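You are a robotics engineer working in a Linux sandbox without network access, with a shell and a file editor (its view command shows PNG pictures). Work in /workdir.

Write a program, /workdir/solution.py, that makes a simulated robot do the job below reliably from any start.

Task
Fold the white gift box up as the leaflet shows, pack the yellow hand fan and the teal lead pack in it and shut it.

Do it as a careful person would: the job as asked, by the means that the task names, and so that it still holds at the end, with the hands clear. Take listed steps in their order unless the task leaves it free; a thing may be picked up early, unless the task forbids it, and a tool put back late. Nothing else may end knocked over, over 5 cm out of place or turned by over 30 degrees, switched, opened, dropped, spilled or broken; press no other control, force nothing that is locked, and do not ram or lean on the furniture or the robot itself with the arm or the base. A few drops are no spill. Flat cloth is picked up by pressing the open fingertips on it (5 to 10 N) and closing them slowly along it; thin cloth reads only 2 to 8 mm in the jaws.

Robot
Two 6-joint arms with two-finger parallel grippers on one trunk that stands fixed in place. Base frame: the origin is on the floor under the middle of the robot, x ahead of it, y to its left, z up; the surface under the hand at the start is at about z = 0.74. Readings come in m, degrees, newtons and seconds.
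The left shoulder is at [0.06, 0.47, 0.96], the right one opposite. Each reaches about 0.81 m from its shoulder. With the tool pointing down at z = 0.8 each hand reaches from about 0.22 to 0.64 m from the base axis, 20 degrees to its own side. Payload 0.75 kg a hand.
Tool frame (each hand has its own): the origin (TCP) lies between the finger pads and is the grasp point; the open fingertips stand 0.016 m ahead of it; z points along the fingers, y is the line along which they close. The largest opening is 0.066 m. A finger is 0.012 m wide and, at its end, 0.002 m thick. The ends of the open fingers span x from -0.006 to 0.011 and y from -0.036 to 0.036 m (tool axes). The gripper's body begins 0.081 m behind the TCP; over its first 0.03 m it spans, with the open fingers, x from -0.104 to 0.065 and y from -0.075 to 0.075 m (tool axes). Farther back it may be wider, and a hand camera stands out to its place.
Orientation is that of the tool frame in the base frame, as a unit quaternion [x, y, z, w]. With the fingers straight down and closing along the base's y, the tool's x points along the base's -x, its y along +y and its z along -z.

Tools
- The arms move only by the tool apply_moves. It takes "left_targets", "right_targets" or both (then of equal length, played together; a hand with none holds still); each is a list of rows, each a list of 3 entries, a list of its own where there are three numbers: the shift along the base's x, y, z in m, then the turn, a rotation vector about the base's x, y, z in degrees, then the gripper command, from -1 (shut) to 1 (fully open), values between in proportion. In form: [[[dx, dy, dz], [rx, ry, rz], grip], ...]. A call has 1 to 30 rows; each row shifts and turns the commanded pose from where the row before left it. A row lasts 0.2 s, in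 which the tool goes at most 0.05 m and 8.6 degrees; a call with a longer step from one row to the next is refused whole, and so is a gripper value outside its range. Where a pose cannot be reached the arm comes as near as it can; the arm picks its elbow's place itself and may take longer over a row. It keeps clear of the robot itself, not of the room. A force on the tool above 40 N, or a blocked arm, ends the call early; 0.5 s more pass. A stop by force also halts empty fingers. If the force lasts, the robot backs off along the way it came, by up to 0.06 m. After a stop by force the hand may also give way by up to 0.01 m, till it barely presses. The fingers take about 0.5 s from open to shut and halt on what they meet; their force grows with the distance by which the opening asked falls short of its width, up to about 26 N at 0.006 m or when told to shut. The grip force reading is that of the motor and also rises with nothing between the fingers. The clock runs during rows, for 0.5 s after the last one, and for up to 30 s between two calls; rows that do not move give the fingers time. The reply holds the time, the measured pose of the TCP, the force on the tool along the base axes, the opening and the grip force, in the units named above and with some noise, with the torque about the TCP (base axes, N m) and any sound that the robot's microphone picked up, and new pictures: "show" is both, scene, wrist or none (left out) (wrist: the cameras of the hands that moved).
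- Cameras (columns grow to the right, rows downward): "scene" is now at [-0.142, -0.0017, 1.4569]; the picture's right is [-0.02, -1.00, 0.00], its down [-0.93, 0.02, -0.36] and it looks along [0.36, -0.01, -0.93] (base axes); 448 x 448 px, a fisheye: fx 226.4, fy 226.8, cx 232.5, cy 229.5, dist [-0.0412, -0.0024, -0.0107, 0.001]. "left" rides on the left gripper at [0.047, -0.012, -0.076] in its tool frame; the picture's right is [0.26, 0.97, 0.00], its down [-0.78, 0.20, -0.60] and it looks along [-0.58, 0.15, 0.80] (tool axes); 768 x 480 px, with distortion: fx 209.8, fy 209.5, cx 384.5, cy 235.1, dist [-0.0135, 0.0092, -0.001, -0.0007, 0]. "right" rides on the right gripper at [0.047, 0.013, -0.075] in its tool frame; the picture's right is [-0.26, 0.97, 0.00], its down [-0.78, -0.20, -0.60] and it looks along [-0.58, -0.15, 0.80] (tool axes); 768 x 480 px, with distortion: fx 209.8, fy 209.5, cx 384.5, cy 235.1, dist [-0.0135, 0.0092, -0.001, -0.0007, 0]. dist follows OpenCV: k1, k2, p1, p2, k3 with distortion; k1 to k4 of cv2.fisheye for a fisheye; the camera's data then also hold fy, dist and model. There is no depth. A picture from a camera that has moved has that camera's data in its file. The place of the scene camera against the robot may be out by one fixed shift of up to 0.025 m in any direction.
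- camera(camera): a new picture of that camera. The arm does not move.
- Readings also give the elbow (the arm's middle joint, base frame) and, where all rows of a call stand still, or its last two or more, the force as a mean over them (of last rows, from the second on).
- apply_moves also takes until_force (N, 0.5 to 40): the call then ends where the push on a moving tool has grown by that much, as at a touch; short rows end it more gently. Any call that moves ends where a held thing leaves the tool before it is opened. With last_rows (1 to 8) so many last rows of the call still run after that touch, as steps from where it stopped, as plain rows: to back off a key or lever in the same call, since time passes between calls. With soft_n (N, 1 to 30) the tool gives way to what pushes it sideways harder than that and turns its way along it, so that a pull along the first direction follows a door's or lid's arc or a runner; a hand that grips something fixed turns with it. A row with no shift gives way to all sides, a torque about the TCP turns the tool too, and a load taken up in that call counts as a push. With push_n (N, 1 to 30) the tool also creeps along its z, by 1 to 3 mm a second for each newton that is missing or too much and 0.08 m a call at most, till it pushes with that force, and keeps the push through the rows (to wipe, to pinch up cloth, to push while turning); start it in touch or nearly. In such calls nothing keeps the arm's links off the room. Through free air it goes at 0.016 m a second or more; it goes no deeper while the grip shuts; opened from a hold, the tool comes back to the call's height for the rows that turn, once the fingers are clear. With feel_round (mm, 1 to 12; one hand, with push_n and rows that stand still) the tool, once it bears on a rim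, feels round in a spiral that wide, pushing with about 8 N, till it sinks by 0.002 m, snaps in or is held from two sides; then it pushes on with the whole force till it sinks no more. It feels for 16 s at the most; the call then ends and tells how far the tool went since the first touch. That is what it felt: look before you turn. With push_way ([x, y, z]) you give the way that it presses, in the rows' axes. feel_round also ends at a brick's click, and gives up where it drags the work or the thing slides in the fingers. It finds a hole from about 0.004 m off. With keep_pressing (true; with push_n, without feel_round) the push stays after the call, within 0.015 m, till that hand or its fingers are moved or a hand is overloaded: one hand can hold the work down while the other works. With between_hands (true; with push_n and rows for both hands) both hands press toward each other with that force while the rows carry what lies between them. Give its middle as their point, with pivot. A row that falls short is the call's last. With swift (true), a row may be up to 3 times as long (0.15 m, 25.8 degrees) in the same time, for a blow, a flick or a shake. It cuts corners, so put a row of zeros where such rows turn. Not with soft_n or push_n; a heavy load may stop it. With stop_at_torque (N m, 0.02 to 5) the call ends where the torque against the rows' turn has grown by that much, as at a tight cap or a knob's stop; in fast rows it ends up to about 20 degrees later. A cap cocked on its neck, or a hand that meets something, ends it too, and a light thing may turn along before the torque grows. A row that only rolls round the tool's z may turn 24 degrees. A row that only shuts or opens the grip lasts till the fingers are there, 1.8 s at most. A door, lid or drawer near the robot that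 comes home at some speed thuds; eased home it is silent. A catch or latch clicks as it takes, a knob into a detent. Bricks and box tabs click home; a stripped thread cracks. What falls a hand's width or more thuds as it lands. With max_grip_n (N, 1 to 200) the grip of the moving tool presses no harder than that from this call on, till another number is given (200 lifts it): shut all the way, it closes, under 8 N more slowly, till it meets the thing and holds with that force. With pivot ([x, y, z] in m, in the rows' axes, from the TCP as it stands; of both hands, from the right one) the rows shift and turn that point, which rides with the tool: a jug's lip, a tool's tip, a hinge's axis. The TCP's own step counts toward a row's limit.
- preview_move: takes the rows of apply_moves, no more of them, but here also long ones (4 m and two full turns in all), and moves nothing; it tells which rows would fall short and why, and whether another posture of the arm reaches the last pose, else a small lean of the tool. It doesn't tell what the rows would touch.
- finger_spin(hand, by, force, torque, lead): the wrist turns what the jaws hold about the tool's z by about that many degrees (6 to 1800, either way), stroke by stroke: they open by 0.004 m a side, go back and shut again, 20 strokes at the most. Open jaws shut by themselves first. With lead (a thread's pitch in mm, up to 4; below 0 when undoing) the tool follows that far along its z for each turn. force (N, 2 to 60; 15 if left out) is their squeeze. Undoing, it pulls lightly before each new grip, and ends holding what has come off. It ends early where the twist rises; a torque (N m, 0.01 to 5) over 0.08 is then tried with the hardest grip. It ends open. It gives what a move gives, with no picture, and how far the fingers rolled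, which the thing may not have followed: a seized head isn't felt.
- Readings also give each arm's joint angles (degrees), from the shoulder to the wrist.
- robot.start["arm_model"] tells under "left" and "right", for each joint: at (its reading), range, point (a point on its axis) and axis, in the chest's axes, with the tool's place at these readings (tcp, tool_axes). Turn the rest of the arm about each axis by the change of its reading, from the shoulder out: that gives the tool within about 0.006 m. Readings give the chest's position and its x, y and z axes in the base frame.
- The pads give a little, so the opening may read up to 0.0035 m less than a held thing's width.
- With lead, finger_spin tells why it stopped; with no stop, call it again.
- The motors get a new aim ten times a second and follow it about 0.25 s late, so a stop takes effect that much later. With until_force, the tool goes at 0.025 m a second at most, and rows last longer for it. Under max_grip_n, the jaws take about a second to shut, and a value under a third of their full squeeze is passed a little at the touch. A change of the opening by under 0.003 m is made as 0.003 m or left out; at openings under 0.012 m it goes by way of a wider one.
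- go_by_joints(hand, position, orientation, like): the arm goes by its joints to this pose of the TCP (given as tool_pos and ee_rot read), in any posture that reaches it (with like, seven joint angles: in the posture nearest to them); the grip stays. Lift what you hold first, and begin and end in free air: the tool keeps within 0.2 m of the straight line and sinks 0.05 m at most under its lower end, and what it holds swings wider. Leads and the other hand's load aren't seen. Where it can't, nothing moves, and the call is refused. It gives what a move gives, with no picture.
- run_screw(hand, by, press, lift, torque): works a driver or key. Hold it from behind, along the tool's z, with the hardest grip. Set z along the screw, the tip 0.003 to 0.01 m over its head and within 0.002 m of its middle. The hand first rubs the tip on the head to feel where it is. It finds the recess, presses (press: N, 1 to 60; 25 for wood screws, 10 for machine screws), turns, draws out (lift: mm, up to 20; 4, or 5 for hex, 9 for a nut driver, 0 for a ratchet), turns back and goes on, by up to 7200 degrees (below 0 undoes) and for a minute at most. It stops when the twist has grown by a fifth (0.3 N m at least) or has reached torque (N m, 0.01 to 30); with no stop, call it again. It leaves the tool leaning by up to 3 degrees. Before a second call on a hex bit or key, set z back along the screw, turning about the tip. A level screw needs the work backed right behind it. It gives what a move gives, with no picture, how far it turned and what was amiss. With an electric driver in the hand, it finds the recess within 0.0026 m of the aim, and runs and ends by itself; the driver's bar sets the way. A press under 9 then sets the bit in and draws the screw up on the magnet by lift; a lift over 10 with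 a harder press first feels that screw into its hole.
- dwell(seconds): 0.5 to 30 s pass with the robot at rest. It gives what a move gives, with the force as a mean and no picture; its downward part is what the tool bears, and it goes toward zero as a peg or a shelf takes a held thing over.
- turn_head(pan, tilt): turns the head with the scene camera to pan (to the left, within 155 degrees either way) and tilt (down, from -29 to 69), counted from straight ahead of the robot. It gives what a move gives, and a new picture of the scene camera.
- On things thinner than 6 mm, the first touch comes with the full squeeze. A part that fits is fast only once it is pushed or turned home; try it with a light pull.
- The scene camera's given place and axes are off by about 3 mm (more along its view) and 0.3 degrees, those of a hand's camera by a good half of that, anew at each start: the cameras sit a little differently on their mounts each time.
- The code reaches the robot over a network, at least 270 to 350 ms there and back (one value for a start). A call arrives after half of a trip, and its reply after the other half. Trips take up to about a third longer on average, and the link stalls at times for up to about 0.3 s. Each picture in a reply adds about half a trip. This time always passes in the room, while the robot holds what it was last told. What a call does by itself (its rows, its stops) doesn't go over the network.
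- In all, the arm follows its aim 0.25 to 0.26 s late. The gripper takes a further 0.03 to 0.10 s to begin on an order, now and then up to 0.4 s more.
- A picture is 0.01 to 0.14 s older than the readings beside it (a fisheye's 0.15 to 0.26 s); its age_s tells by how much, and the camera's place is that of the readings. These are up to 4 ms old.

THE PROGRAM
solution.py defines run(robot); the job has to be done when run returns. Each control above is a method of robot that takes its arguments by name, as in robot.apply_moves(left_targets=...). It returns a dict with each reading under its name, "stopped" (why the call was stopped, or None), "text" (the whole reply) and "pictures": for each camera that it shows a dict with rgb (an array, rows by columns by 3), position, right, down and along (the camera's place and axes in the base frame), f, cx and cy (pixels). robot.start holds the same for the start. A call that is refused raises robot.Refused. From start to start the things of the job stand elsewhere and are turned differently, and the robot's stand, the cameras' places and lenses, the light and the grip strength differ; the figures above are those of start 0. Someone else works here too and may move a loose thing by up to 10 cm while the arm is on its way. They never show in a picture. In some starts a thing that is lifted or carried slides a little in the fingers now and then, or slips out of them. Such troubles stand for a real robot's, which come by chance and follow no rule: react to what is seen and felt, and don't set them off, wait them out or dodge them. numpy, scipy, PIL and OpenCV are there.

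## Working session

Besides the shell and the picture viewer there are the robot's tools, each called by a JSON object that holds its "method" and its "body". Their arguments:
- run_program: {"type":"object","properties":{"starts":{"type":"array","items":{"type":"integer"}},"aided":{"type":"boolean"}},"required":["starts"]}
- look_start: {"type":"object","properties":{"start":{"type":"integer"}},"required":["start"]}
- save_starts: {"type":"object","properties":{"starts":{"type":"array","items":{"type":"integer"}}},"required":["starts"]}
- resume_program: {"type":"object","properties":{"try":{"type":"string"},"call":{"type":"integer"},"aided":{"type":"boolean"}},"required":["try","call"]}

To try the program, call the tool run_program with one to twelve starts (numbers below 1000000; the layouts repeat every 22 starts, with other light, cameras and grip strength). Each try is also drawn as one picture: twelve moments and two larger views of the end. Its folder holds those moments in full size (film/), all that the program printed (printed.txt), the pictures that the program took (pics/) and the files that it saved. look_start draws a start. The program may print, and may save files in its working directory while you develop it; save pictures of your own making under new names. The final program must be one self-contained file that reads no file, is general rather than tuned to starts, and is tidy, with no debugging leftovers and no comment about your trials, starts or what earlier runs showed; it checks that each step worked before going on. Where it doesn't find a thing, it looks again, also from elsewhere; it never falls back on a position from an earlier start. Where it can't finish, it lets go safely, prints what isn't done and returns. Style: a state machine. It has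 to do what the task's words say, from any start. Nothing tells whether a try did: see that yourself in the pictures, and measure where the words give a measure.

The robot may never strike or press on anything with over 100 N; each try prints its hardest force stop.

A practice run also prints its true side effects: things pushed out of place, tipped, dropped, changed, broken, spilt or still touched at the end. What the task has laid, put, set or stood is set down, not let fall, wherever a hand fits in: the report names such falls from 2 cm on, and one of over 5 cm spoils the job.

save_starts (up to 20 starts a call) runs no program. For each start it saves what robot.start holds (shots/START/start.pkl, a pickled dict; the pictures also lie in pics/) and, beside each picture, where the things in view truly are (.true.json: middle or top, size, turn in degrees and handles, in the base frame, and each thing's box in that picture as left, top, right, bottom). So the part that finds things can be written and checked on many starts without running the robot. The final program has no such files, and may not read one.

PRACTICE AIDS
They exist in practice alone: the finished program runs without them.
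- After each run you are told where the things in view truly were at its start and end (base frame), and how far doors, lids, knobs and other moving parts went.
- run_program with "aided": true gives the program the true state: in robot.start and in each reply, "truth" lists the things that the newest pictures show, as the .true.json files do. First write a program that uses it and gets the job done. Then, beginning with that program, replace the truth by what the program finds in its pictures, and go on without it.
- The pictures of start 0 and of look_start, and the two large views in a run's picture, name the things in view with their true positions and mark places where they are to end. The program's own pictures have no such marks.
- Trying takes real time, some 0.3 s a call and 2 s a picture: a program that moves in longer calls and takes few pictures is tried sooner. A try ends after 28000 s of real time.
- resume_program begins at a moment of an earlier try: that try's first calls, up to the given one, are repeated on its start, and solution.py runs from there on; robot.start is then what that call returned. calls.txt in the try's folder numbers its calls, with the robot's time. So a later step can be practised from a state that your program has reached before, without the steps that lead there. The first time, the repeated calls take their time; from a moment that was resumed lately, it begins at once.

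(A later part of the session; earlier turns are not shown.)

{"method": "run_program", "body": {"starts": [56,57,58,59,60,61,62,63,64,65,66,67], "aided": true}}

```text
start 56: the program ran to its end; ended at 1019 s after 572 calls; force stops 0; side effects: none; picture: runs/080_start56/film.png
truly, at the start (base frame, m): white gift box middle [0.318, 0.058, 0.741], turned -96.0 degrees; yellow hand fan middle [0.437, 0.383, 0.774], turned 13.0 degrees; white gift box inside top [0.322, 0.058, 0.742], turned -96.0 degrees; teal lead pack middle [0.57, -0.195, 0.751], turned 61.0 degrees; white gift box left wall top middle [0.337, 0.253, 0.741], turned to 0.0 degrees (shut 90.0, open 0.0); white gift box left outer wall middle [0.333, 0.213, 0.741], turned to -0.0 degrees (shut 90.0, open 0.0); white gift box left inner wall middle [0.341, 0.292, 0.741], turned to 0.0 degrees (shut 90.0, open 0.0); white gift box left back ear middle [0.42, 0.188, 0.741], turned to 0.0 degrees (shut 90.0, open 0.0); white gift box left front ear middle [0.243, 0.206, 0.741], turned to -0.0 degrees (shut 90.0, open 0.0); white gift box left lid wing middle [0.511, 0.178, 0.741], turned to 0.0 degrees (shut 90.0, open 0.0); white gift box back wall middle [0.408, 0.049, 0.741], turned to -0.0 degrees (shut 90.0, open 0.0); white gift box front wall middle [0.228, 0.067, 0.741], turned to -0.0 degrees (shut 90.0, open 0.0); white gift box lid middle [0.498, 0.04, 0.741], turned to -0.0 degrees (shut 90.0, open 0.0); white gift box tuck flap middle [0.584, 0.032, 0.741], turned to -0.0 degrees (shut 90.0, open 0.0)
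truly, at the end (base frame, m): white gift box middle [0.385, -0.029, 0.741], turned -91.0 degrees; yellow hand fan middle [0.413, 0.449, 0.778], turned 0.0 degrees; white gift box inside top [0.389, -0.029, 0.742], turned -91.0 degrees; teal lead pack middle [0.391, 0.058, 0.754], turned 0.0 degrees; white gift box right wall top middle [0.383, -0.145, 0.816], turned to 90.4 degrees (shut 90.0, open 0.0); white gift box right lid wing middle [0.489, -0.146, 0.847], turned to 78.3 degrees (shut 90.0, open 0.0); white gift box left wall top middle [0.387, 0.088, 0.816], turned to 89.1 degrees (shut 90.0, open 0.0); white gift box left lid wing middle [0.492, 0.08, 0.847], turned to 89.1 degrees (shut 90.0, open 0.0); white gift box right outer wall middle [0.383, -0.147, 0.779], turned to 89.7 degrees (shut 90.0, open 0.0); white gift box right inner wall middle [0.383, -0.142, 0.779], turned to 89.8 degrees (shut 90.0, open 0.0); white gift box right back ear middle [0.414, -0.145, 0.777], turned to 89.5 degrees (shut 90.0, open 0.0); white gift box left outer wall middle [0.387, 0.09, 0.779], turned to 89.6 degrees (shut 90.0, open 0.0); white gift box left inner wall middle [0.387, 0.085, 0.779], turned to 90.4 degrees (shut 90.0, open 0.0); white gift box left back ear middle [0.417, 0.087, 0.777], turned to 89.5 degrees (shut 90.0, open 0.0); white gift box left front ear middle [0.356, 0.088, 0.777], turned to 89.5 degrees (shut 90.0, open 0.0); white gift box lid middle [0.492, -0.03, 0.819], turned to -85.2 degrees (shut 90.0, open 0.0)
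truly, parts that move: white gift box left wall top turns from 90 (shut) to 0 (open) degrees: 0 at the start, -1 to 96.7 on the way, 89.1 at the end; white gift box left outer wall turns from 90 (shut) to 0 (open) degrees: -0 at the start, -0 to 90.4 on the way, 89.6 at the end; white gift box left inner wall turns from 90 (shut) to 0 (open) degrees: 0 at the start, 0 to 107.5 on the way, 90.4 at the end; white gift box left back ear turns from 90 (shut) to 0 (open) degrees: 0 at the start, -75.4 to 152.8 on the way, 89.5 at the end; white gift box left front ear turns from 90 (shut) to 0 (open) degrees: -0 at the start, -74.9 to 160.2 on the way, 89.5 at the end; white gift box left lid wing turns from 90 (shut) to 0 (open) degrees: 0 at the start, 0 to 172 on the way, 89.1 at the end; white gift box back wall turns from 90 (shut) to 0 (open) degrees: -0 at the start, -0 to 165.4 on the way, 88.7 at the end; white gift box front wall turns from 90 (shut) to 0 (open) degrees: -0 at the start, -0 to 163.6 on the way, 89 at the end
Trouble in "centre the flat box": injected.
Trouble in "fold the back wall": injected.
Trouble in "pack the lead pack": the lead pack has slipped out of the jaws.
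Trouble in "pack the lead pack": the lead pack could not be picked up.
Trouble in "pack the lead pack": the lead pack could not be picked up.
Trouble in "pack the lead pack": the lead pack could not be picked up.
Not done: pack the lead pack, pack the hand fan, fold the wings in, swing the lid over, tuck the flap in, press the lid shut.
n572 real 1255 (385, -29, -1.0, 0) lid=-85

start 57: the program ran to its end; ended at 267 s after 129 calls; force stops 0; side effects: none; picture: runs/080_start57/film.png
truly, at the start (base frame, m): white gift box middle [0.332, -0.047, 0.741], turned -90.0 degrees; yellow hand fan middle [0.507, 0.245, 0.774], turned -12.0 degrees; white gift box inside top [0.336, -0.047, 0.742], turned -90.0 degrees; teal lead pack middle [0.48, -0.331, 0.751], turned 77.0 degrees; white gift box left outer wall middle [0.332, 0.109, 0.741], turned to -0.0 degrees (shut 90.0, open 0.0); white gift box right outer wall middle [0.332, -0.203, 0.741], turned to -0.0 degrees (shut 90.0, open 0.0); white gift box left wall top middle [0.332, 0.149, 0.741], turned to 0.0 degrees (shut 90.0, open 0.0); white gift box right wall top middle [0.332, -0.243, 0.741], turned to 0.0 degrees (shut 90.0, open 0.0); white gift box right back ear middle [0.421, -0.187, 0.741], turned to 0.0 degrees (shut 90.0, open 0.0); white gift box left back ear middle [0.421, 0.093, 0.741], turned to 0.0 degrees (shut 90.0, open 0.0); white gift box left inner wall middle [0.332, 0.188, 0.741], turned to 0.0 degrees (shut 90.0, open 0.0); white gift box right inner wall middle [0.332, -0.282, 0.741], turned to 0.0 degrees (shut 90.0, open 0.0); white gift box left front ear middle [0.242, 0.093, 0.741], turned to -0.0 degrees (shut 90.0, open 0.0); white gift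 box right front ear middle [0.242, -0.187, 0.741], turned to -0.0 degrees (shut 90.0, open 0.0); white gift box right lid wing middle [0.512, -0.185, 0.741], turned to 0.0 degrees (shut 90.0, open 0.0); white gift box back wall middle [0.423, -0.047, 0.741], turned to -0.0 degrees (shut 90.0, open 0.0)
truly, at the end (base frame, m): white gift box middle [0.288, -0.002, 0.741], turned -89.0 degrees; yellow hand fan middle [0.414, 0.459, 0.774], turned 1.0 degrees; white gift box inside top [0.292, -0.002, 0.742], turned -89.0 degrees; teal lead pack middle [0.421, -0.372, 0.751], turned 0.0 degrees; white gift box left lid wing middle [0.422, 0.116, 0.831], turned to 80.3 degrees (shut 90.0, open 0.0); white gift box right back ear middle [0.358, -0.14, 0.774], turned to 1.1 degrees (shut 90.0, open 0.0); white gift box left back ear middle [0.351, 0.139, 0.774], turned to 1.1 degrees (shut 90.0, open 0.0); white gift box right lid wing middle [0.428, -0.11, 0.831], turned to 87.3 degrees (shut 90.0, open 0.0); white gift box right wall top middle [0.293, -0.198, 0.741], turned to 0.0 degrees (shut 90.0, open 0.0); white gift box left wall top middle [0.283, 0.194, 0.741], turned to -0.0 degrees (shut 90.0, open 0.0); white gift box right inner wall middle [0.294, -0.237, 0.741], turned to 0.0 degrees (shut 90.0, open 0.0); white gift box left inner wall middle [0.282, 0.233, 0.741], turned to 0.0 degrees (shut 90.0, open 0.0); white gift box right outer wall middle [0.292, -0.158, 0.741], turned to -0.0 degrees (shut 90.0, open 0.0); white gift box left outer wall middle [0.284, 0.154, 0.741], turned to 0.0 degrees (shut 90.0, open 0.0); white gift box right front ear middle [0.202, -0.144, 0.741], turned to 0.0 degrees (shut 90.0, open 0.0); white gift box left front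 ear middle [0.195, 0.135, 0.741], turned to 0.5 degrees (shut 90.0, open 0.0)
truly, parts that move: white gift box left outer wall turns from 90 (shut) to 0 (open) degrees: -0 at the start, -0 to 0.5 on the way, 0 at the end; white gift box right outer wall turns from 90 (shut) to 0 (open) degrees: -0 at the start, -0.1 to 0.1 on the way, -0 at the end; white gift box left wall top turns from 90 (shut) to 0 (open) degrees: 0 at the start, 0 to 0 on the way, -0 at the end; white gift box right wall top turns from 90 (shut) to 0 (open) degrees: 0 at the start, -0.1 to 0 on the way, 0 at the end; white gift box right back ear turns from 90 (shut) to 0 (open) degrees: 0 at the start, -14.7 to 1.2 on the way, 1.1 at the end; white gift box left back ear turns from 90 (shut) to 0 (open) degrees: 0 at the start, -14.7 to 1.2 on the way, 1.1 at the end; white gift box left inner wall turns from 90 (shut) to 0 (open) degrees: 0 at the start, 0 to 0 on the way, 0 at the end; white gift box right inner wall turns from 90 (shut) to 0 (open) degrees: 0 at the start, 0 to 0 on the way, 0 at the end
Trouble in "fold the back wall": injected.
Trouble in "fold the back wall": a pose is out of reach.
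Trouble in "fold the back wall": a pose is out of reach.
Trouble in "fold the back wall": a pose is out of reach.
Not done: fold the back wall, fold the front wall, turn in the back ears, turn in the front ears, squeeze the front ears, fold the left side, fold the right side, pack the lead pack, pack the hand fan, fold the wings in, swing the lid over, tuck the flap in, press the lid shut.
n129 real 303 (288, -2, 1.0, 0) lid=-77

start 58: the program ran to its end; ended at 718 s after 324 calls; force stops 0; side effects: none; picture: runs/080_start58/film.png
truly, at the start (base frame, m): white gift box middle [0.254, 0.021, 0.741], turned -85.0 degrees; yellow hand fan middle [0.25, 0.371, 0.774], turned 147.0 degrees; white gift box inside top [0.258, 0.022, 0.742], turned -85.0 degrees; teal lead pack middle [0.374, -0.389, 0.751], turned -11.0 degrees; white gift box right back ear middle [0.355, -0.11, 0.741], turned to 0.0 degrees (shut 90.0, open 0.0); white gift box right inner wall middle [0.275, -0.213, 0.741], turned to 0.0 degrees (shut 90.0, open 0.0); white gift box right wall top middle [0.271, -0.174, 0.741], turned to 0.0 degrees (shut 90.0, open 0.0); white gift box right lid wing middle [0.446, -0.1, 0.741], turned to 0.0 degrees (shut 90.0, open 0.0); white gift box right outer wall middle [0.268, -0.134, 0.741], turned to -0.0 degrees (shut 90.0, open 0.0); white gift box left back ear middle [0.331, 0.168, 0.741], turned to 0.0 degrees (shut 90.0, open 0.0); white gift box left outer wall middle [0.24, 0.177, 0.741], turned to -0.0 degrees (shut 90.0, open 0.0); white gift box left wall top middle [0.237, 0.217, 0.741], turned to 0.0 degrees (shut 90.0, open 0.0); white gift box left inner wall middle [0.234, 0.256, 0.741], turned to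 0.0 degrees (shut 90.0, open 0.0); white gift box left lid wing middle [0.422, 0.175, 0.741], turned to 0.0 degrees (shut 90.0, open 0.0); white gift box back wall middle [0.345, 0.029, 0.741], turned to -0.0 degrees (shut 90.0, open 0.0); white gift box lid middle [0.434, 0.037, 0.741], turned to -0.0 degrees (shut 90.0, open 0.0)
truly, at the end (base frame, m): white gift box middle [0.362, 0.051, 0.741], turned -90.0 degrees; yellow hand fan middle [0.414, 0.455, 0.774], turned -180.0 degrees; white gift box inside top [0.366, 0.051, 0.742], turned -90.0 degrees; teal lead pack middle [0.367, -0.187, 0.752], turned -179.0 degrees; white gift box left wall top middle [0.361, 0.167, 0.816], turned to 87.4 degrees (shut 90.0, open 0.0); white gift box left lid wing middle [0.464, 0.163, 0.852], turned to 87.8 degrees (shut 90.0, open 0.0); white gift box left outer wall middle [0.361, 0.169, 0.779], turned to 89.6 degrees (shut 90.0, open 0.0); white gift box left inner wall middle [0.361, 0.164, 0.779], turned to 92.1 degrees (shut 90.0, open 0.0); white gift box left back ear middle [0.392, 0.167, 0.777], turned to 89.5 degrees (shut 90.0, open 0.0); white gift box right wall top middle [0.363, -0.065, 0.816], turned to 86.6 degrees (shut 90.0, open 0.0); white gift box right lid wing middle [0.465, -0.063, 0.852], turned to 80.4 degrees (shut 90.0, open 0.0); white gift box right outer wall middle [0.363, -0.068, 0.779], turned to 89.6 degrees (shut 90.0, open 0.0); white gift box right inner wall middle [0.363, -0.063, 0.779], turned to 92.8 degrees (shut 90.0, open 0.0); white gift box right back ear middle [0.393, -0.065, 0.777], turned to 89.5 degrees (shut 90.0, open 0.0); white gift box lid middle [0.469, 0.051, 0.824], turned to -79.8 degrees (shut 90.0, open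 0.0); white gift box back wall middle [0.416, 0.051, 0.779], turned to 88.7 degrees (shut 90.0, open 0.0)
truly, parts that move: white gift box right back ear turns from 90 (shut) to 0 (open) degrees: 0 at the start, -66.9 to 155.6 on the way, 89.5 at the end; white gift box right inner wall turns from 90 (shut) to 0 (open) degrees: 0 at the start, 0 to 110.5 on the way, 92.8 at the end; white gift box right wall top turns from 90 (shut) to 0 (open) degrees: 0 at the start, -1.8 to 88.2 on the way, 86.6 at the end; white gift box right lid wing turns from 90 (shut) to 0 (open) degrees: 0 at the start, 0 to 172 on the way, 80.4 at the end; white gift box right outer wall turns from 90 (shut) to 0 (open) degrees: -0 at the start, -0.6 to 90.3 on the way, 89.6 at the end; white gift box left back ear turns from 90 (shut) to 0 (open) degrees: 0 at the start, -66.9 to 151.8 on the way, 89.5 at the end; white gift box left outer wall turns from 90 (shut) to 0 (open) degrees: -0 at the start, -0 to 90.3 on the way, 89.6 at the end; white gift box left wall top turns from 90 (shut) to 0 (open) degrees: 0 at the start, -1.7 to 92.6 on the way, 87.4 at the end
Trouble in "fold the front wall": injected.
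Trouble in "pack the lead pack": the lead pack has slipped out of the jaws.
Trouble in "pack the lead pack": a pose is out of reach.
Trouble in "pack the lead pack": a pose is out of reach.
Trouble in "pack the lead pack": a pose is out of reach.
Not done: pack the lead pack, pack the hand fan, fold the wings in, swing the lid over, tuck the flap in, press the lid shut.
n324 real 935 (362, 51, 0.0, 0) lid=-80

start 59: the program ran to its end; ended at 381 s after 171 calls; force stops 0; side effects: none; picture: runs/080_start59/film.png
truly, at the start (base frame, m): white gift box middle [0.297, -0.046, 0.741], turned -88.0 degrees; yellow hand fan middle [0.504, 0.304, 0.774], turned -79.0 degrees; white gift box inside top [0.301, -0.046, 0.742], turned -88.0 degrees; teal lead pack middle [0.413, -0.484, 0.751], turned 146.0 degrees; white gift box left back ear middle [0.382, 0.096, 0.741], turned to 0.0 degrees (shut 90.0, open 0.0); white gift box left outer wall middle [0.292, 0.11, 0.741], turned to -0.0 degrees (shut 90.0, open 0.0); white gift box back wall middle [0.388, -0.043, 0.741], turned to -0.0 degrees (shut 90.0, open 0.0); white gift box right back ear middle [0.391, -0.183, 0.741], turned to 0.0 degrees (shut 90.0, open 0.0); white gift box left wall top middle [0.291, 0.15, 0.741], turned to 0.0 degrees (shut 90.0, open 0.0); white gift box right lid wing middle [0.483, -0.178, 0.741], turned to 0.0 degrees (shut 90.0, open 0.0); white gift box right wall top middle [0.304, -0.242, 0.741], turned to 0.0 degrees (shut 90.0, open 0.0); white gift box left lid wing middle [0.473, 0.098, 0.741], turned to 0.0 degrees (shut 90.0, open 0.0); white gift box right inner wall middle [0.305, -0.281, 0.741], turned to 0.0 degrees (shut 90.0,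 open 0.0); white gift box right outer wall middle [0.302, -0.202, 0.741], turned to -0.0 degrees (shut 90.0, open 0.0); white gift box left front ear middle [0.203, 0.091, 0.741], turned to -0.0 degrees (shut 90.0, open 0.0); white gift box left inner wall middle [0.29, 0.189, 0.741], turned to 0.0 degrees (shut 90.0, open 0.0)
truly, at the end (base frame, m): white gift box middle [0.334, -0.005, 0.741], turned -83.0 degrees; yellow hand fan middle [0.407, 0.454, 0.774], turned 1.0 degrees; white gift box inside top [0.338, -0.004, 0.742], turned -83.0 degrees; teal lead pack middle [0.413, -0.484, 0.751], turned 146.0 degrees; white gift box left lid wing middle [0.45, 0.124, 0.83], turned to 80.9 degrees (shut 90.0, open 0.0); white gift box left back ear middle [0.365, 0.133, 0.78], turned to 43.4 degrees (shut 90.0, open 0.0); white gift box right back ear middle [0.395, -0.131, 0.78], turned to 45.4 degrees (shut 90.0, open 0.0); white gift box right front ear middle [0.282, -0.146, 0.777], turned to -39.4 degrees (shut 90.0, open 0.0); white gift box right lid wing middle [0.475, -0.099, 0.83], turned to 90.5 degrees (shut 90.0, open 0.0); white gift box right wall top middle [0.356, -0.199, 0.741], turned to -0.3 degrees (shut 90.0, open 0.0); white gift box left wall top middle [0.311, 0.19, 0.741], turned to 0.7 degrees (shut 90.0, open 0.0); white gift box right inner wall middle [0.361, -0.238, 0.741], turned to -0.4 degrees (shut 90.0, open 0.0); white gift box left front ear middle [0.252, 0.121, 0.777], turned to -39.5 degrees (shut 90.0, open 0.0); white gift box left inner wall middle [0.307, 0.229, 0.742], turned to 0.7 degrees (shut 90.0, open 0.0); white gift box right outer wall middle [0.352, -0.16, 0.741], turned to 0.4 degrees (shut 90.0, open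 0.0); white gift box left outer wall middle [0.316, 0.15, 0.741], turned to 0.0 degrees (shut 90.0, open 0.0)
truly, parts that move: white gift box left back ear turns from 90 (shut) to 0 (open) degrees: 0 at the start, -76.6 to 78.6 on the way, 43.4 at the end; white gift box left outer wall turns from 90 (shut) to 0 (open) degrees: -0 at the start, -0.3 to 0.7 on the way, 0 at the end; white gift box back wall turns from 90 (shut) to 0 (open) degrees: -0 at the start, -0 to 165.9 on the way, 75 at the end; white gift box right back ear turns from 90 (shut) to 0 (open) degrees: 0 at the start, -76.6 to 82 on the way, 45.4 at the end; white gift box left wall top turns from 90 (shut) to 0 (open) degrees: 0 at the start, 0 to 0.8 on the way, 0.7 at the end; white gift box right lid wing turns from 90 (shut) to 0 (open) degrees: 0 at the start, 0 to 172 on the way, 90.5 at the end; white gift box right wall top turns from 90 (shut) to 0 (open) degrees: 0 at the start, -0.5 to 0.3 on the way, -0.3 at the end; white gift box left lid wing turns from 90 (shut) to 0 (open) degrees: 0 at the start, 0 to 172 on the way, 80.9 at the end
Trouble in "turn in the back ears": injected.
Trouble in "turn in the back ears": a pose is out of reach.
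Trouble in "turn in the back ears": a pose is out of reach.
Trouble in "turn in the back ears": a pose is out of reach.
Not done: turn in the back ears, turn in the front ears, squeeze the front ears, fold the left side, fold the right side, pack the lead pack, pack the hand fan, fold the wings in, swing the lid over, tuck the flap in, press the lid shut.
n171 real 454 (334, -5, 7.0, 0) lid=-87

start 60: the program ran to its end; ended at 951 s after 435 calls; force stops 0; side effects: none; picture: runs/080_start60/film.png
truly, at the start (base frame, m): white gift box middle [0.283, -0.063, 0.741], turned -94.0 degrees; yellow hand fan middle [0.38, 0.341, 0.774], turned -58.0 degrees; white gift box inside top [0.287, -0.063, 0.742], turned -94.0 degrees; teal lead pack middle [0.405, -0.329, 0.751], turned -14.0 degrees; white gift box left wall top middle [0.296, 0.133, 0.741], turned to 0.0 degrees (shut 90.0, open 0.0); white gift box left outer wall middle [0.294, 0.093, 0.741], turned to -0.0 degrees (shut 90.0, open 0.0); white gift box left back ear middle [0.381, 0.07, 0.741], turned to 0.0 degrees (shut 90.0, open 0.0); white gift box left inner wall middle [0.299, 0.172, 0.741], turned to 0.0 degrees (shut 90.0, open 0.0); white gift box right back ear middle [0.362, -0.208, 0.741], turned to 0.0 degrees (shut 90.0, open 0.0); white gift box right lid wing middle [0.454, -0.213, 0.741], turned to 0.0 degrees (shut 90.0, open 0.0); white gift box back wall middle [0.374, -0.069, 0.741], turned to -0.0 degrees (shut 90.0, open 0.0); white gift box right outer wall middle [0.272, -0.218, 0.741], turned to -0.0 degrees (shut 90.0, open 0.0); white gift box left lid wing middle [0.473, 0.063, 0.741], turned to 0.0 degrees (shut 90.0, open 0.0); white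 gift box left front ear middle [0.203, 0.083, 0.741], turned to -0.0 degrees (shut 90.0, open 0.0); white gift box lid middle [0.463, -0.075, 0.741], turned to -0.0 degrees (shut 90.0, open 0.0); white gift box right wall top middle [0.269, -0.258, 0.741], turned to 0.0 degrees (shut 90.0, open 0.0)
truly, at the end (base frame, m): white gift box middle [0.388, 0.001, 0.741], turned -92.0 degrees; white gift box left wall top middle [0.392, 0.117, 0.816], turned to 88.3 degrees (shut 90.0, open 0.0); white gift box right wall top middle [0.385, -0.115, 0.816], turned to 93.9 degrees (shut 90.0, open 0.0); white gift box left lid wing middle [0.393, 0.108, 0.786], turned to 94.4 degrees (shut 90.0, open 0.0); white gift box left outer wall middle [0.392, 0.119, 0.779], turned to 89.7 degrees (shut 90.0, open 0.0); white gift box right lid wing middle [0.386, -0.108, 0.786], turned to 92.0 degrees (shut 90.0, open 0.0); white gift box left inner wall middle [0.392, 0.114, 0.779], turned to 91.1 degrees (shut 90.0, open 0.0); white gift box right outer wall middle [0.384, -0.118, 0.779], turned to 89.7 degrees (shut 90.0, open 0.0); white gift box right inner wall middle [0.385, -0.113, 0.779], turned to 86.1 degrees (shut 90.0, open 0.0); white gift box lid middle [0.389, 0.001, 0.814], turned to 91.5 degrees (shut 90.0, open 0.0); white gift box back wall middle [0.441, -0.001, 0.779], turned to 90.8 degrees (shut 90.0, open 0.0); white gift box front wall middle [0.335, 0.003, 0.778], turned to 89.4 degrees (shut 90.0, open 0.0); white gift box tuck flap middle [0.337, 0.003, 0.777], turned to 88.2 degrees (shut 90.0, open 0.0); gift box leaflet middle [0.724, -0.032, 0.873], turned -90.0 degrees; manual carton middle [0.7, -0.5, 0.795], turned -88.0 degrees
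truly, parts that move: white gift box left wall top turns from 90 (shut) to 0 (open) degrees: 0 at the start, -0.2 to 95 on the way, 88.3 at the end; white gift box left outer wall turns from 90 (shut) to 0 (open) degrees: -0 at the start, -0.3 to 90.2 on the way, 89.7 at the end; white gift box left back ear turns from 90 (shut) to 0 (open) degrees: 0 at the start, -77.4 to 153.6 on the way, 89.5 at the end; white gift box left inner wall turns from 90 (shut) to 0 (open) degrees: 0 at the start, -0.2 to 107.5 on the way, 91.1 at the end; white gift box right back ear turns from 90 (shut) to 0 (open) degrees: 0 at the start, -77.4 to 152.5 on the way, 89.5 at the end; white gift box right lid wing turns from 90 (shut) to 0 (open) degrees: 0 at the start, 0 to 172 on the way, 92 at the end; white gift box back wall turns from 90 (shut) to 0 (open) degrees: -0 at the start, -0 to 166.1 on the way, 90.8 at the end; white gift box right outer wall turns from 90 (shut) to 0 (open) degrees: -0 at the start, -0 to 90.3 on the way, 89.7 at the end
Trouble in "turn in the front ears": injected.
Trouble in "pack the lead pack": the lead pack has slipped out of the jaws.
Trouble in "pack the lead pack": a pose is out of reach.
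Trouble in "tuck the flap in": injected.
Done: the box is folded, packed and shut.
n435 real 1196 (388, 1, -2.0, 0) lid=92

start 61: the program ran to its end; ended at 952 s after 438 calls; force stops 1, the hardest at 40 N; side effects: none; picture: runs/080_start61/film.png
truly, at the start (base frame, m): white gift box middle [0.281, 0.018, 0.741], turned -100.0 degrees; yellow hand fan middle [0.514, 0.338, 0.774], turned -45.0 degrees; white gift box inside top [0.285, 0.018, 0.742], turned -100.0 degrees; teal lead pack middle [0.49, -0.233, 0.751], turned 69.0 degrees; white gift box left back ear middle [0.393, 0.141, 0.741], turned to 0.0 degrees (shut 90.0, open 0.0); white gift box left wall top middle [0.314, 0.211, 0.741], turned to 0.0 degrees (shut 90.0, open 0.0); white gift box left outer wall middle [0.307, 0.172, 0.741], turned to -0.0 degrees (shut 90.0, open 0.0); white gift box left inner wall middle [0.321, 0.25, 0.741], turned to 0.0 degrees (shut 90.0, open 0.0); white gift box left lid wing middle [0.483, 0.124, 0.741], turned to 0.0 degrees (shut 90.0, open 0.0); white gift box left front ear middle [0.217, 0.171, 0.741], turned to -0.0 degrees (shut 90.0, open 0.0); white gift box right back ear middle [0.345, -0.134, 0.741], turned to 0.0 degrees (shut 90.0, open 0.0); white gift box back wall middle [0.371, 0.003, 0.741], turned to -0.0 degrees (shut 90.0, open 0.0); white gift box right outer wall middle [0.254, -0.135, 0.741], turned to -0.0 degrees (shut 90.0, open 0.0); white gift box right wall top middle [0.248, -0.175, 0.741], turned to 0.0 degrees (shut 90.0, open 0.0); white gift box right lid wing middle [0.436, -0.149, 0.741], turned to 0.0 degrees (shut 90.0, open 0.0); white gift box right inner wall middle [0.241,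 -0.213, 0.741], turned to 0.0 degrees (shut 90.0, open 0.0)
truly, at the end (base frame, m): white gift box right wall top middle [0.382, -0.123, 0.816], turned to 94.8 degrees (shut 90.0, open 0.0); white gift box left wall top middle [0.377, 0.109, 0.816], turned to 88.9 degrees (shut 90.0, open 0.0); white gift box left lid wing middle [0.378, 0.103, 0.786], turned to 89.3 degrees (shut 90.0, open 0.0); white gift box right lid wing middle [0.383, -0.114, 0.786], turned to 95.8 degrees (shut 90.0, open 0.0); white gift box left outer wall middle [0.377, 0.111, 0.779], turned to 89.7 degrees (shut 90.0, open 0.0); white gift box right outer wall middle [0.382, -0.126, 0.779], turned to 89.7 degrees (shut 90.0, open 0.0); white gift box left inner wall middle [0.377, 0.106, 0.779], turned to 90.6 degrees (shut 90.0, open 0.0); white gift box right inner wall middle [0.382, -0.121, 0.779], turned to 84.8 degrees (shut 90.0, open 0.0); white gift box lid middle [0.38, -0.007, 0.814], turned to 91.4 degrees (shut 90.0, open 0.0); white gift box back wall middle [0.433, -0.006, 0.779], turned to 90.8 degrees (shut 90.0, open 0.0); white gift box front wall middle [0.326, -0.008, 0.778], turned to 89.4 degrees (shut 90.0, open 0.0); white gift box tuck flap middle [0.328, -0.008, 0.777], turned to 88.2 degrees (shut 90.0, open 0.0); gift box leaflet middle [0.715, 0.006, 0.873], turned -92.0 degrees
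truly, parts that move: white gift box left back ear turns from 90 (shut) to 0 (open) degrees: 0 at the start, -76.6 to 152.6 on the way, 89.5 at the end; white gift box left wall top turns from 90 (shut) to 0 (open) degrees: 0 at the start, -4.5 to 99.8 on the way, 88.9 at the end; white gift box left outer wall turns from 90 (shut) to 0 (open) degrees: -0 at the start, -0.5 to 90.3 on the way, 89.7 at the end; white gift box left inner wall turns from 90 (shut) to 0 (open) degrees: 0 at the start, -0.1 to 107.5 on the way, 90.6 at the end; white gift box left lid wing turns from 90 (shut) to 0 (open) degrees: 0 at the start, 0 to 172 on the way, 89.3 at the end; white gift box left front ear turns from 90 (shut) to 0 (open) degrees: -0 at the start, -76.4 to 160.8 on the way, 89.5 at the end; white gift box right back ear turns from 90 (shut) to 0 (open) degrees: 0 at the start, -76.6 to 150.2 on the way, 89.5 at the end; white gift box back wall turns from 90 (shut) to 0 (open) degrees: -0 at the start, -0 to 165.9 on the way, 90.8 at the end
Trouble in "fold the left side": injected.
Trouble in "pack the hand fan": the hand fan has slipped out of the jaws.
Trouble in "pack the hand fan": a pose is out of reach.
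Trouble in "pack the hand fan": a pose is out of reach.
Done: the box is folded, packed and shut.
n438 real 1215 (380, -7, 1.0, 0) lid=91

start 62: the program ran to its end; ended at 837 s after 384 calls; force stops 0; side effects: none; picture: runs/080_start62/film.png
truly, at the start (base frame, m): white gift box middle [0.287, -0.013, 0.741], turned -96.0 degrees; yellow hand fan middle [0.45, 0.432, 0.774], turned -149.0 degrees; white gift box inside top [0.291, -0.013, 0.742], turned -96.0 degrees; teal lead pack middle [0.424, -0.341, 0.751], turned 107.0 degrees; white gift box left inner wall middle [0.314, 0.221, 0.741], turned to 0.0 degrees (shut 90.0, open 0.0); white gift box left wall top middle [0.31, 0.182, 0.741], turned to 0.0 degrees (shut 90.0, open 0.0); white gift box left back ear middle [0.392, 0.116, 0.741], turned to 0.0 degrees (shut 90.0, open 0.0); white gift box left outer wall middle [0.305, 0.142, 0.741], turned to -0.0 degrees (shut 90.0, open 0.0); white gift box left lid wing middle [0.483, 0.104, 0.741], turned to 0.0 degrees (shut 90.0, open 0.0); white gift box left front ear middle [0.215, 0.136, 0.741], turned to -0.0 degrees (shut 90.0, open 0.0); white gift box right outer wall middle [0.27, -0.168, 0.741], turned to -0.0 degrees (shut 90.0, open 0.0); white gift box right front ear middle [0.183, -0.142, 0.741], turned to -0.0 degrees (shut 90.0, open 0.0); white gift box right back ear middle [0.36, -0.162, 0.741], turned to 0.0 degrees (shut 90.0, open 0.0); white gift box right wall top middle [0.265, -0.207, 0.741], turned to 0.0 degrees (shut 90.0, open 0.0); white gift box front wall middle [0.197, -0.003, 0.741], turned to -0.0 degrees (shut 90.0, open 0.0); white gift box back wall middle [0.378, -0.023, 0.741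], turned to -0.0 degrees (shut 90.0, open 0.0)
truly, at the end (base frame, m): white gift box left wall top middle [0.374, 0.121, 0.816], turned to 86.1 degrees (shut 90.0, open 0.0); white gift box right wall top middle [0.377, -0.111, 0.816], turned to 92.9 degrees (shut 90.0, open 0.0); white gift box left lid wing middle [0.376, 0.111, 0.786], turned to 98.1 degrees (shut 90.0, open 0.0); white gift box left outer wall middle [0.374, 0.124, 0.779], turned to 89.7 degrees (shut 90.0, open 0.0); white gift box left inner wall middle [0.374, 0.118, 0.779], turned to 93.4 degrees (shut 90.0, open 0.0); white gift box right lid wing middle [0.378, -0.103, 0.786], turned to 93.7 degrees (shut 90.0, open 0.0); white gift box right outer wall middle [0.377, -0.113, 0.779], turned to 89.7 degrees (shut 90.0, open 0.0); white gift box right inner wall middle [0.377, -0.108, 0.779], turned to 86.5 degrees (shut 90.0, open 0.0); white gift box lid middle [0.376, 0.005, 0.814], turned to 91.5 degrees (shut 90.0, open 0.0); white gift box back wall middle [0.429, 0.006, 0.779], turned to 90.8 degrees (shut 90.0, open 0.0); white gift box front wall middle [0.322, 0.005, 0.778], turned to 89.4 degrees (shut 90.0, open 0.0); white gift box tuck flap middle [0.324, 0.005, 0.777], turned to 88.2 degrees (shut 90.0, open 0.0); gift box leaflet middle [0.724, 0.039, 0.873], turned -90.0 degrees; manual carton middle [0.7, -0.45, 0.795], turned -88.0 degrees
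truly, parts that move: white gift box left inner wall turns from 90 (shut) to 0 (open) degrees: 0 at the start, -0.2 to 112.5 on the way, 93.4 at the end; white gift box left wall top turns from 90 (shut) to 0 (open) degrees: 0 at the start, -3.4 to 88.2 on the way, 86.1 at the end; white gift box left back ear turns from 90 (shut) to 0 (open) degrees: 0 at the start, -72.4 to 149.8 on the way, 89.5 at the end; white gift box left outer wall turns from 90 (shut) to 0 (open) degrees: -0 at the start, -0.2 to 89.9 on the way, 89.7 at the end; white gift box left lid wing turns from 90 (shut) to 0 (open) degrees: 0 at the start, 0 to 172 on the way, 98.1 at the end; white gift box left front ear turns from 90 (shut) to 0 (open) degrees: -0 at the start, -75.2 to 163.5 on the way, 89.5 at the end; white gift box right outer wall turns from 90 (shut) to 0 (open) degrees: -0 at the start, -0.1 to 90.3 on the way, 89.7 at the end; white gift box right front ear turns from 90 (shut) to 0 (open) degrees: -0 at the start, -75.2 to 162.2 on the way, 89.5 at the end
Trouble in "fold the left side": injected.
Trouble in "fold the wings in": injected.
Done: the box is folded, packed and shut.
n384 real 1056 (376, 5, 1.0, 0) lid=92

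start 63: the program ran to its end; ended at 823 s after 373 calls; force stops 0; side effects: none; picture: runs/080_start63/film.png
truly, at the start (base frame, m): white gift box middle [0.329, -0.056, 0.741], turned -66.0 degrees; yellow hand fan middle [0.431, 0.339, 0.774], turned 126.0 degrees; white gift box inside top [0.333, -0.054, 0.742], turned -66.0 degrees; teal lead pack middle [0.32, -0.406, 0.751], turned 152.0 degrees; white gift box left back ear middle [0.353, 0.108, 0.741], turned to 0.0 degrees (shut 90.0, open 0.0); white gift box right outer wall middle [0.394, -0.198, 0.741], turned to -0.0 degrees (shut 90.0, open 0.0); white gift box right wall top middle [0.41, -0.234, 0.741], turned to 0.0 degrees (shut 90.0, open 0.0); white gift box left outer wall middle [0.265, 0.086, 0.741], turned to -0.0 degrees (shut 90.0, open 0.0); white gift box right inner wall middle [0.427, -0.27, 0.741], turned to 0.0 degrees (shut 90.0, open 0.0); white gift box right back ear middle [0.468, -0.146, 0.741], turned to 0.0 degrees (shut 90.0, open 0.0); white gift box left wall top middle [0.248, 0.122, 0.741], turned to 0.0 degrees (shut 90.0, open 0.0); white gift box right front ear middle [0.306, -0.22, 0.741], turned to -0.0 degrees (shut 90.0, open 0.0); white gift box left lid wing middle [0.437, 0.145, 0.741], turned to 0.0 degrees (shut 90.0, open 0.0); white gift box left inner wall middle [0.232, 0.158, 0.741], turned to 0.0 degrees (shut 90.0, open 0.0); white gift box back wall middle [0.412, -0.018, 0.741], turned to -0.0 degrees (shut 90.0, open 0.0); white gift box left front ear middle [0.19, 0.034, 0.741], turned to -0.0 degrees (shut 90.0, open 0.0)
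truly, at the end (base frame, m): white gift box left wall top middle [0.375, 0.12, 0.816], turned to 87.2 degrees (shut 90.0, open 0.0); white gift box right wall top middle [0.384, -0.112, 0.816], turned to 93.8 degrees (shut 90.0, open 0.0); white gift box left lid wing middle [0.376, 0.111, 0.786], turned to 96.8 degrees (shut 90.0, open 0.0); white gift box left outer wall middle [0.375, 0.122, 0.779], turned to 89.7 degrees (shut 90.0, open 0.0); white gift box left inner wall middle [0.375, 0.117, 0.779], turned to 92.3 degrees (shut 90.0, open 0.0); white gift box right lid wing middle [0.385, -0.105, 0.786], turned to 92.1 degrees (shut 90.0, open 0.0); white gift box right outer wall middle [0.384, -0.114, 0.779], turned to 89.7 degrees (shut 90.0, open 0.0); white gift box right inner wall middle [0.384, -0.11, 0.779], turned to 86.3 degrees (shut 90.0, open 0.0); white gift box lid middle [0.379, 0.004, 0.814], turned to 91.4 degrees (shut 90.0, open 0.0); white gift box back wall middle [0.432, 0.006, 0.779], turned to 90.8 degrees (shut 90.0, open 0.0); white gift box front wall middle [0.325, 0.002, 0.778], turned to 89.4 degrees (shut 90.0, open 0.0); white gift box tuck flap middle [0.327, 0.002, 0.777], turned to 88.2 degrees (shut 90.0, open 0.0); gift box leaflet middle [0.77, 0.021, 0.873], turned -90.0 degrees
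truly, parts that move: white gift box left back ear turns from 90 (shut) to 0 (open) degrees: 0 at the start, -73.8 to 152.1 on the way, 89.5 at the end; white gift box right outer wall turns from 90 (shut) to 0 (open) degrees: -0 at the start, -0.5 to 90.3 on the way, 89.7 at the end; white gift box right wall top turns from 90 (shut) to 0 (open) degrees: 0 at the start, -2.1 to 100.5 on the way, 93.8 at the end; white gift box left outer wall turns from 90 (shut) to 0 (open) degrees: -0 at the start, -0 to 90.2 on the way, 89.7 at the end; white gift box right inner wall turns from 90 (shut) to 0 (open) degrees: 0 at the start, 0 to 107.2 on the way, 86.3 at the end; white gift box right back ear turns from 90 (shut) to 0 (open) degrees: 0 at the start, -73.8 to 153.3 on the way, 89.5 at the end; white gift box left wall top turns from 90 (shut) to 0 (open) degrees: 0 at the start, -3.5 to 92.1 on the way, 87.2 at the end; white gift box right front ear turns from 90 (shut) to 0 (open) degrees: -0 at the start, -72.8 to 164.3 on the way, 89.5 at the end
Trouble in "fold the left side": injected.
Trouble in "swing the lid over": injected.
Done: the box is folded, packed and shut.
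n373 real 1015 (379, 4, 2.0, 0) lid=91

start 64: the program ran to its end; ended at 593 s after 266 calls; force stops 0; side effects: none; picture: runs/080_start64/film.png
truly, at the start (base frame, m): white gift box middle [0.282, -0.07, 0.741], turned -114.0 degrees; yellow hand fan middle [0.406, 0.406, 0.774], turned -71.0 degrees; white gift box inside top [0.285, -0.072, 0.742], turned -114.0 degrees; teal lead pack middle [0.278, -0.391, 0.751], turned -70.0 degrees; white gift box left wall top middle [0.361, 0.109, 0.741], turned to 0.0 degrees (shut 90.0, open 0.0); white gift box left inner wall middle [0.377, 0.145, 0.741], turned to 0.0 degrees (shut 90.0, open 0.0); white gift box left outer wall middle [0.345, 0.073, 0.741], turned to -0.0 degrees (shut 90.0, open 0.0); white gift box left front ear middle [0.257, 0.094, 0.741], turned to -0.0 degrees (shut 90.0, open 0.0); white gift box back wall middle [0.365, -0.107, 0.741], turned to -0.0 degrees (shut 90.0, open 0.0); white gift box left back ear middle [0.42, 0.022, 0.741], turned to 0.0 degrees (shut 90.0, open 0.0); white gift box right back ear middle [0.307, -0.234, 0.741], turned to 0.0 degrees (shut 90.0, open 0.0); white gift box lid middle [0.447, -0.143, 0.741], turned to -0.0 degrees (shut 90.0, open 0.0); white gift box right outer wall middle [0.219, -0.213, 0.741], turned to -0.0 degrees (shut 90.0, open 0.0); white gift box right lid wing middle [0.391, -0.27, 0.741], turned to 0.0 degrees (shut 90.0, open 0.0); white gift box right wall top middle [0.202, -0.249, 0.741], turned to 0.0 degrees (shut 90.0, open 0.0); white gift box front wall middle [0.199, -0.033, 0.741], turned to -0.0 degrees (shut 90.0, open 0.0)
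truly, at the end (base frame, m): white gift box middle [0.362, 0.028, 0.741], turned -99.0 degrees; yellow hand fan middle [0.415, 0.461, 0.778], turned 1.0 degrees; white gift box inside top [0.366, 0.027, 0.742], turned -99.0 degrees; teal lead pack middle [0.425, -0.371, 0.751], turned 0.0 degrees; white gift box left wall top middle [0.381, 0.143, 0.816], turned to 86.6 degrees (shut 90.0, open 0.0); white gift box right inner wall middle [0.34, -0.109, 0.824], turned to 40.4 degrees (shut 90.0, open 0.0); white gift box right lid wing middle [0.458, -0.1, 0.845], turned to 87.9 degrees (shut 90.0, open 0.0); white gift box right wall top middle [0.335, -0.138, 0.799], turned to 54.2 degrees (shut 90.0, open 0.0); white gift box left outer wall middle [0.381, 0.145, 0.779], turned to 89.6 degrees (shut 90.0, open 0.0); white gift box left front ear middle [0.351, 0.147, 0.777], turned to 89.5 degrees (shut 90.0, open 0.0); white gift box left inner wall middle [0.38, 0.14, 0.779], turned to 92.9 degrees (shut 90.0, open 0.0); white gift box left lid wing middle [0.494, 0.123, 0.844], turned to 80.7 degrees (shut 90.0, open 0.0); white gift box left back ear middle [0.415, 0.137, 0.78], turned to 89.8 degrees (shut 90.0, open 0.0); white gift box right back ear middle [0.377, -0.096, 0.779], turned to 80.5 degrees (shut 90.0, open 0.0); white gift box right outer wall middle [0.339, -0.114, 0.769], turned to 47.7 degrees (shut 90.0, open 0.0); white gift box front wall middle [0.309, 0.037, 0.778], turned to 89.1 degrees (shut 90.0, open 0.0)
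truly, parts that move: white gift box left wall top turns from 90 (shut) to 0 (open) degrees: 0 at the start, -3.4 to 99.6 on the way, 86.6 at the end; white gift box left inner wall turns from 90 (shut) to 0 (open) degrees: 0 at the start, -0.3 to 108.9 on the way, 92.9 at the end; white gift box left outer wall turns from 90 (shut) to 0 (open) degrees: -0 at the start, -0.3 to 90.3 on the way, 89.6 at the end; white gift box left front ear turns from 90 (shut) to 0 (open) degrees: -0 at the start, -73.8 to 167 on the way, 89.5 at the end; white gift box back wall turns from 90 (shut) to 0 (open) degrees: -0 at the start, -0 to 164.7 on the way, 82.8 at the end; white gift box left back ear turns from 90 (shut) to 0 (open) degrees: 0 at the start, -72.2 to 154.8 on the way, 89.8 at the end; white gift box right back ear turns from 90 (shut) to 0 (open) degrees: 0 at the start, -72.2 to 153.3 on the way, 80.5 at the end; white gift box lid turns from 90 (shut) to 0 (open) degrees: -0 at the start, -140 to 0.5 on the way, -81.7 at the end
Trouble in "fold the right side": injected.
Trouble in "fold the right side": the box has moved.
Trouble in "fold the right side": a pose is out of reach.
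Trouble in "fold the right side": a pose is out of reach.
Not done: fold the right side, pack the lead pack, pack the hand fan, fold the wings in, swing the lid over, tuck the flap in, press the lid shut.
n266 real 773 (362, 28, -9.0, 0) lid=-82

start 65: the program ran to its end; ended at 888 s after 406 calls; force stops 0; side effects: none; picture: runs/080_start65/film.png
truly, at the start (base frame, m): white gift box middle [0.286, -0.005, 0.741], turned -113.0 degrees; yellow hand fan middle [0.312, 0.425, 0.774], turned 110.0 degrees; white gift box inside top [0.289, -0.007, 0.742], turned -113.0 degrees; teal lead pack middle [0.352, -0.41, 0.751], turned -48.0 degrees; white gift box left outer wall middle [0.347, 0.139, 0.741], turned to -0.0 degrees (shut 90.0, open 0.0); white gift box left wall top middle [0.362, 0.175, 0.741], turned to 0.0 degrees (shut 90.0, open 0.0); white gift box right back ear middle [0.313, -0.169, 0.741], turned to 0.0 degrees (shut 90.0, open 0.0); white gift box left front ear middle [0.258, 0.158, 0.741], turned to -0.0 degrees (shut 90.0, open 0.0); white gift box left inner wall middle [0.377, 0.211, 0.741], turned to 0.0 degrees (shut 90.0, open 0.0); white gift box left back ear middle [0.422, 0.089, 0.741], turned to 0.0 degrees (shut 90.0, open 0.0); white gift box back wall middle [0.369, -0.041, 0.741], turned to -0.0 degrees (shut 90.0, open 0.0); white gift box right outer wall middle [0.225, -0.149, 0.741], turned to -0.0 degrees (shut 90.0, open 0.0); white gift box right lid wing middle [0.398, -0.203, 0.741], turned to 0.0 degrees (shut 90.0, open 0.0); white gift box lid middle [0.452, -0.076, 0.741], turned to -0.0 degrees (shut 90.0, open 0.0); white gift box right wall top middle [0.209, -0.185, 0.741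], turned to 0.0 degrees (shut 90.0, open 0.0); white gift box front wall middle [0.202, 0.03, 0.741], turned to -0.0 degrees (shut 90.0, open 0.0)
truly, at the end (base frame, m): white gift box middle [0.38, -0.001, 0.741], turned -92.0 degrees; white gift box left wall top middle [0.385, 0.115, 0.816], turned to 87.2 degrees (shut 90.0, open 0.0); white gift box right wall top middle [0.376, -0.118, 0.816], turned to 93.8 degrees (shut 90.0, open 0.0); white gift box left lid wing middle [0.386, 0.108, 0.786], turned to 91.0 degrees (shut 90.0, open 0.0); white gift box left outer wall middle [0.385, 0.117, 0.779], turned to 89.7 degrees (shut 90.0, open 0.0); white gift box right lid wing middle [0.378, -0.109, 0.786], turned to 95.0 degrees (shut 90.0, open 0.0); white gift box right outer wall middle [0.376, -0.12, 0.779], turned to 89.7 degrees (shut 90.0, open 0.0); white gift box left inner wall middle [0.384, 0.112, 0.779], turned to 92.2 degrees (shut 90.0, open 0.0); white gift box right inner wall middle [0.376, -0.115, 0.779], turned to 85.7 degrees (shut 90.0, open 0.0); white gift box lid middle [0.38, -0.001, 0.814], turned to 91.5 degrees (shut 90.0, open 0.0); white gift box back wall middle [0.433, -0.003, 0.779], turned to 90.8 degrees (shut 90.0, open 0.0); white gift box front wall middle [0.326, 0.001, 0.778], turned to 89.4 degrees (shut 90.0, open 0.0); white gift box tuck flap middle [0.329, 0.0, 0.777], turned to 88.2 degrees (shut 90.0, open 0.0); gift box leaflet middle [0.712, -0.01, 0.873], turned -90.0 degrees
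truly, parts that move: white gift box left outer wall turns from 90 (shut) to 0 (open) degrees: -0 at the start, -0.7 to 90.3 on the way, 89.7 at the end; white gift box left wall top turns from 90 (shut) to 0 (open) degrees: 0 at the start, 0 to 100.2 on the way, 87.2 at the end; white gift box right back ear turns from 90 (shut) to 0 (open) degrees: 0 at the start, -76.4 to 151.8 on the way, 89.5 at the end; white gift box left front ear turns from 90 (shut) to 0 (open) degrees: -0 at the start, -76 to 162.9 on the way, 89.5 at the end; white gift box left inner wall turns from 90 (shut) to 0 (open) degrees: 0 at the start, 0 to 121.5 on the way, 92.2 at the end; white gift box left back ear turns from 90 (shut) to 0 (open) degrees: 0 at the start, -76.4 to 151.4 on the way, 89.5 at the end; white gift box back wall turns from 90 (shut) to 0 (open) degrees: -0 at the start, -0 to 165.8 on the way, 90.8 at the end; white gift box right outer wall turns from 90 (shut) to 0 (open) degrees: -0 at the start, -0 to 90.3 on the way, 89.7 at the end
Trouble in "centre the flat box": the box has moved.
Trouble in "fold the left side": the box has moved.
Trouble in "fold the left side": the left side wall did not click.
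Done: the box is folded, packed and shut.
n406 real 1115 (380, -1, -2.0, 0) lid=92

start 66: the program ran to its end; ended at 851 s after 386 calls; force stops 3, the hardest at 58 N; side effects: none; picture: runs/080_start66/film.png
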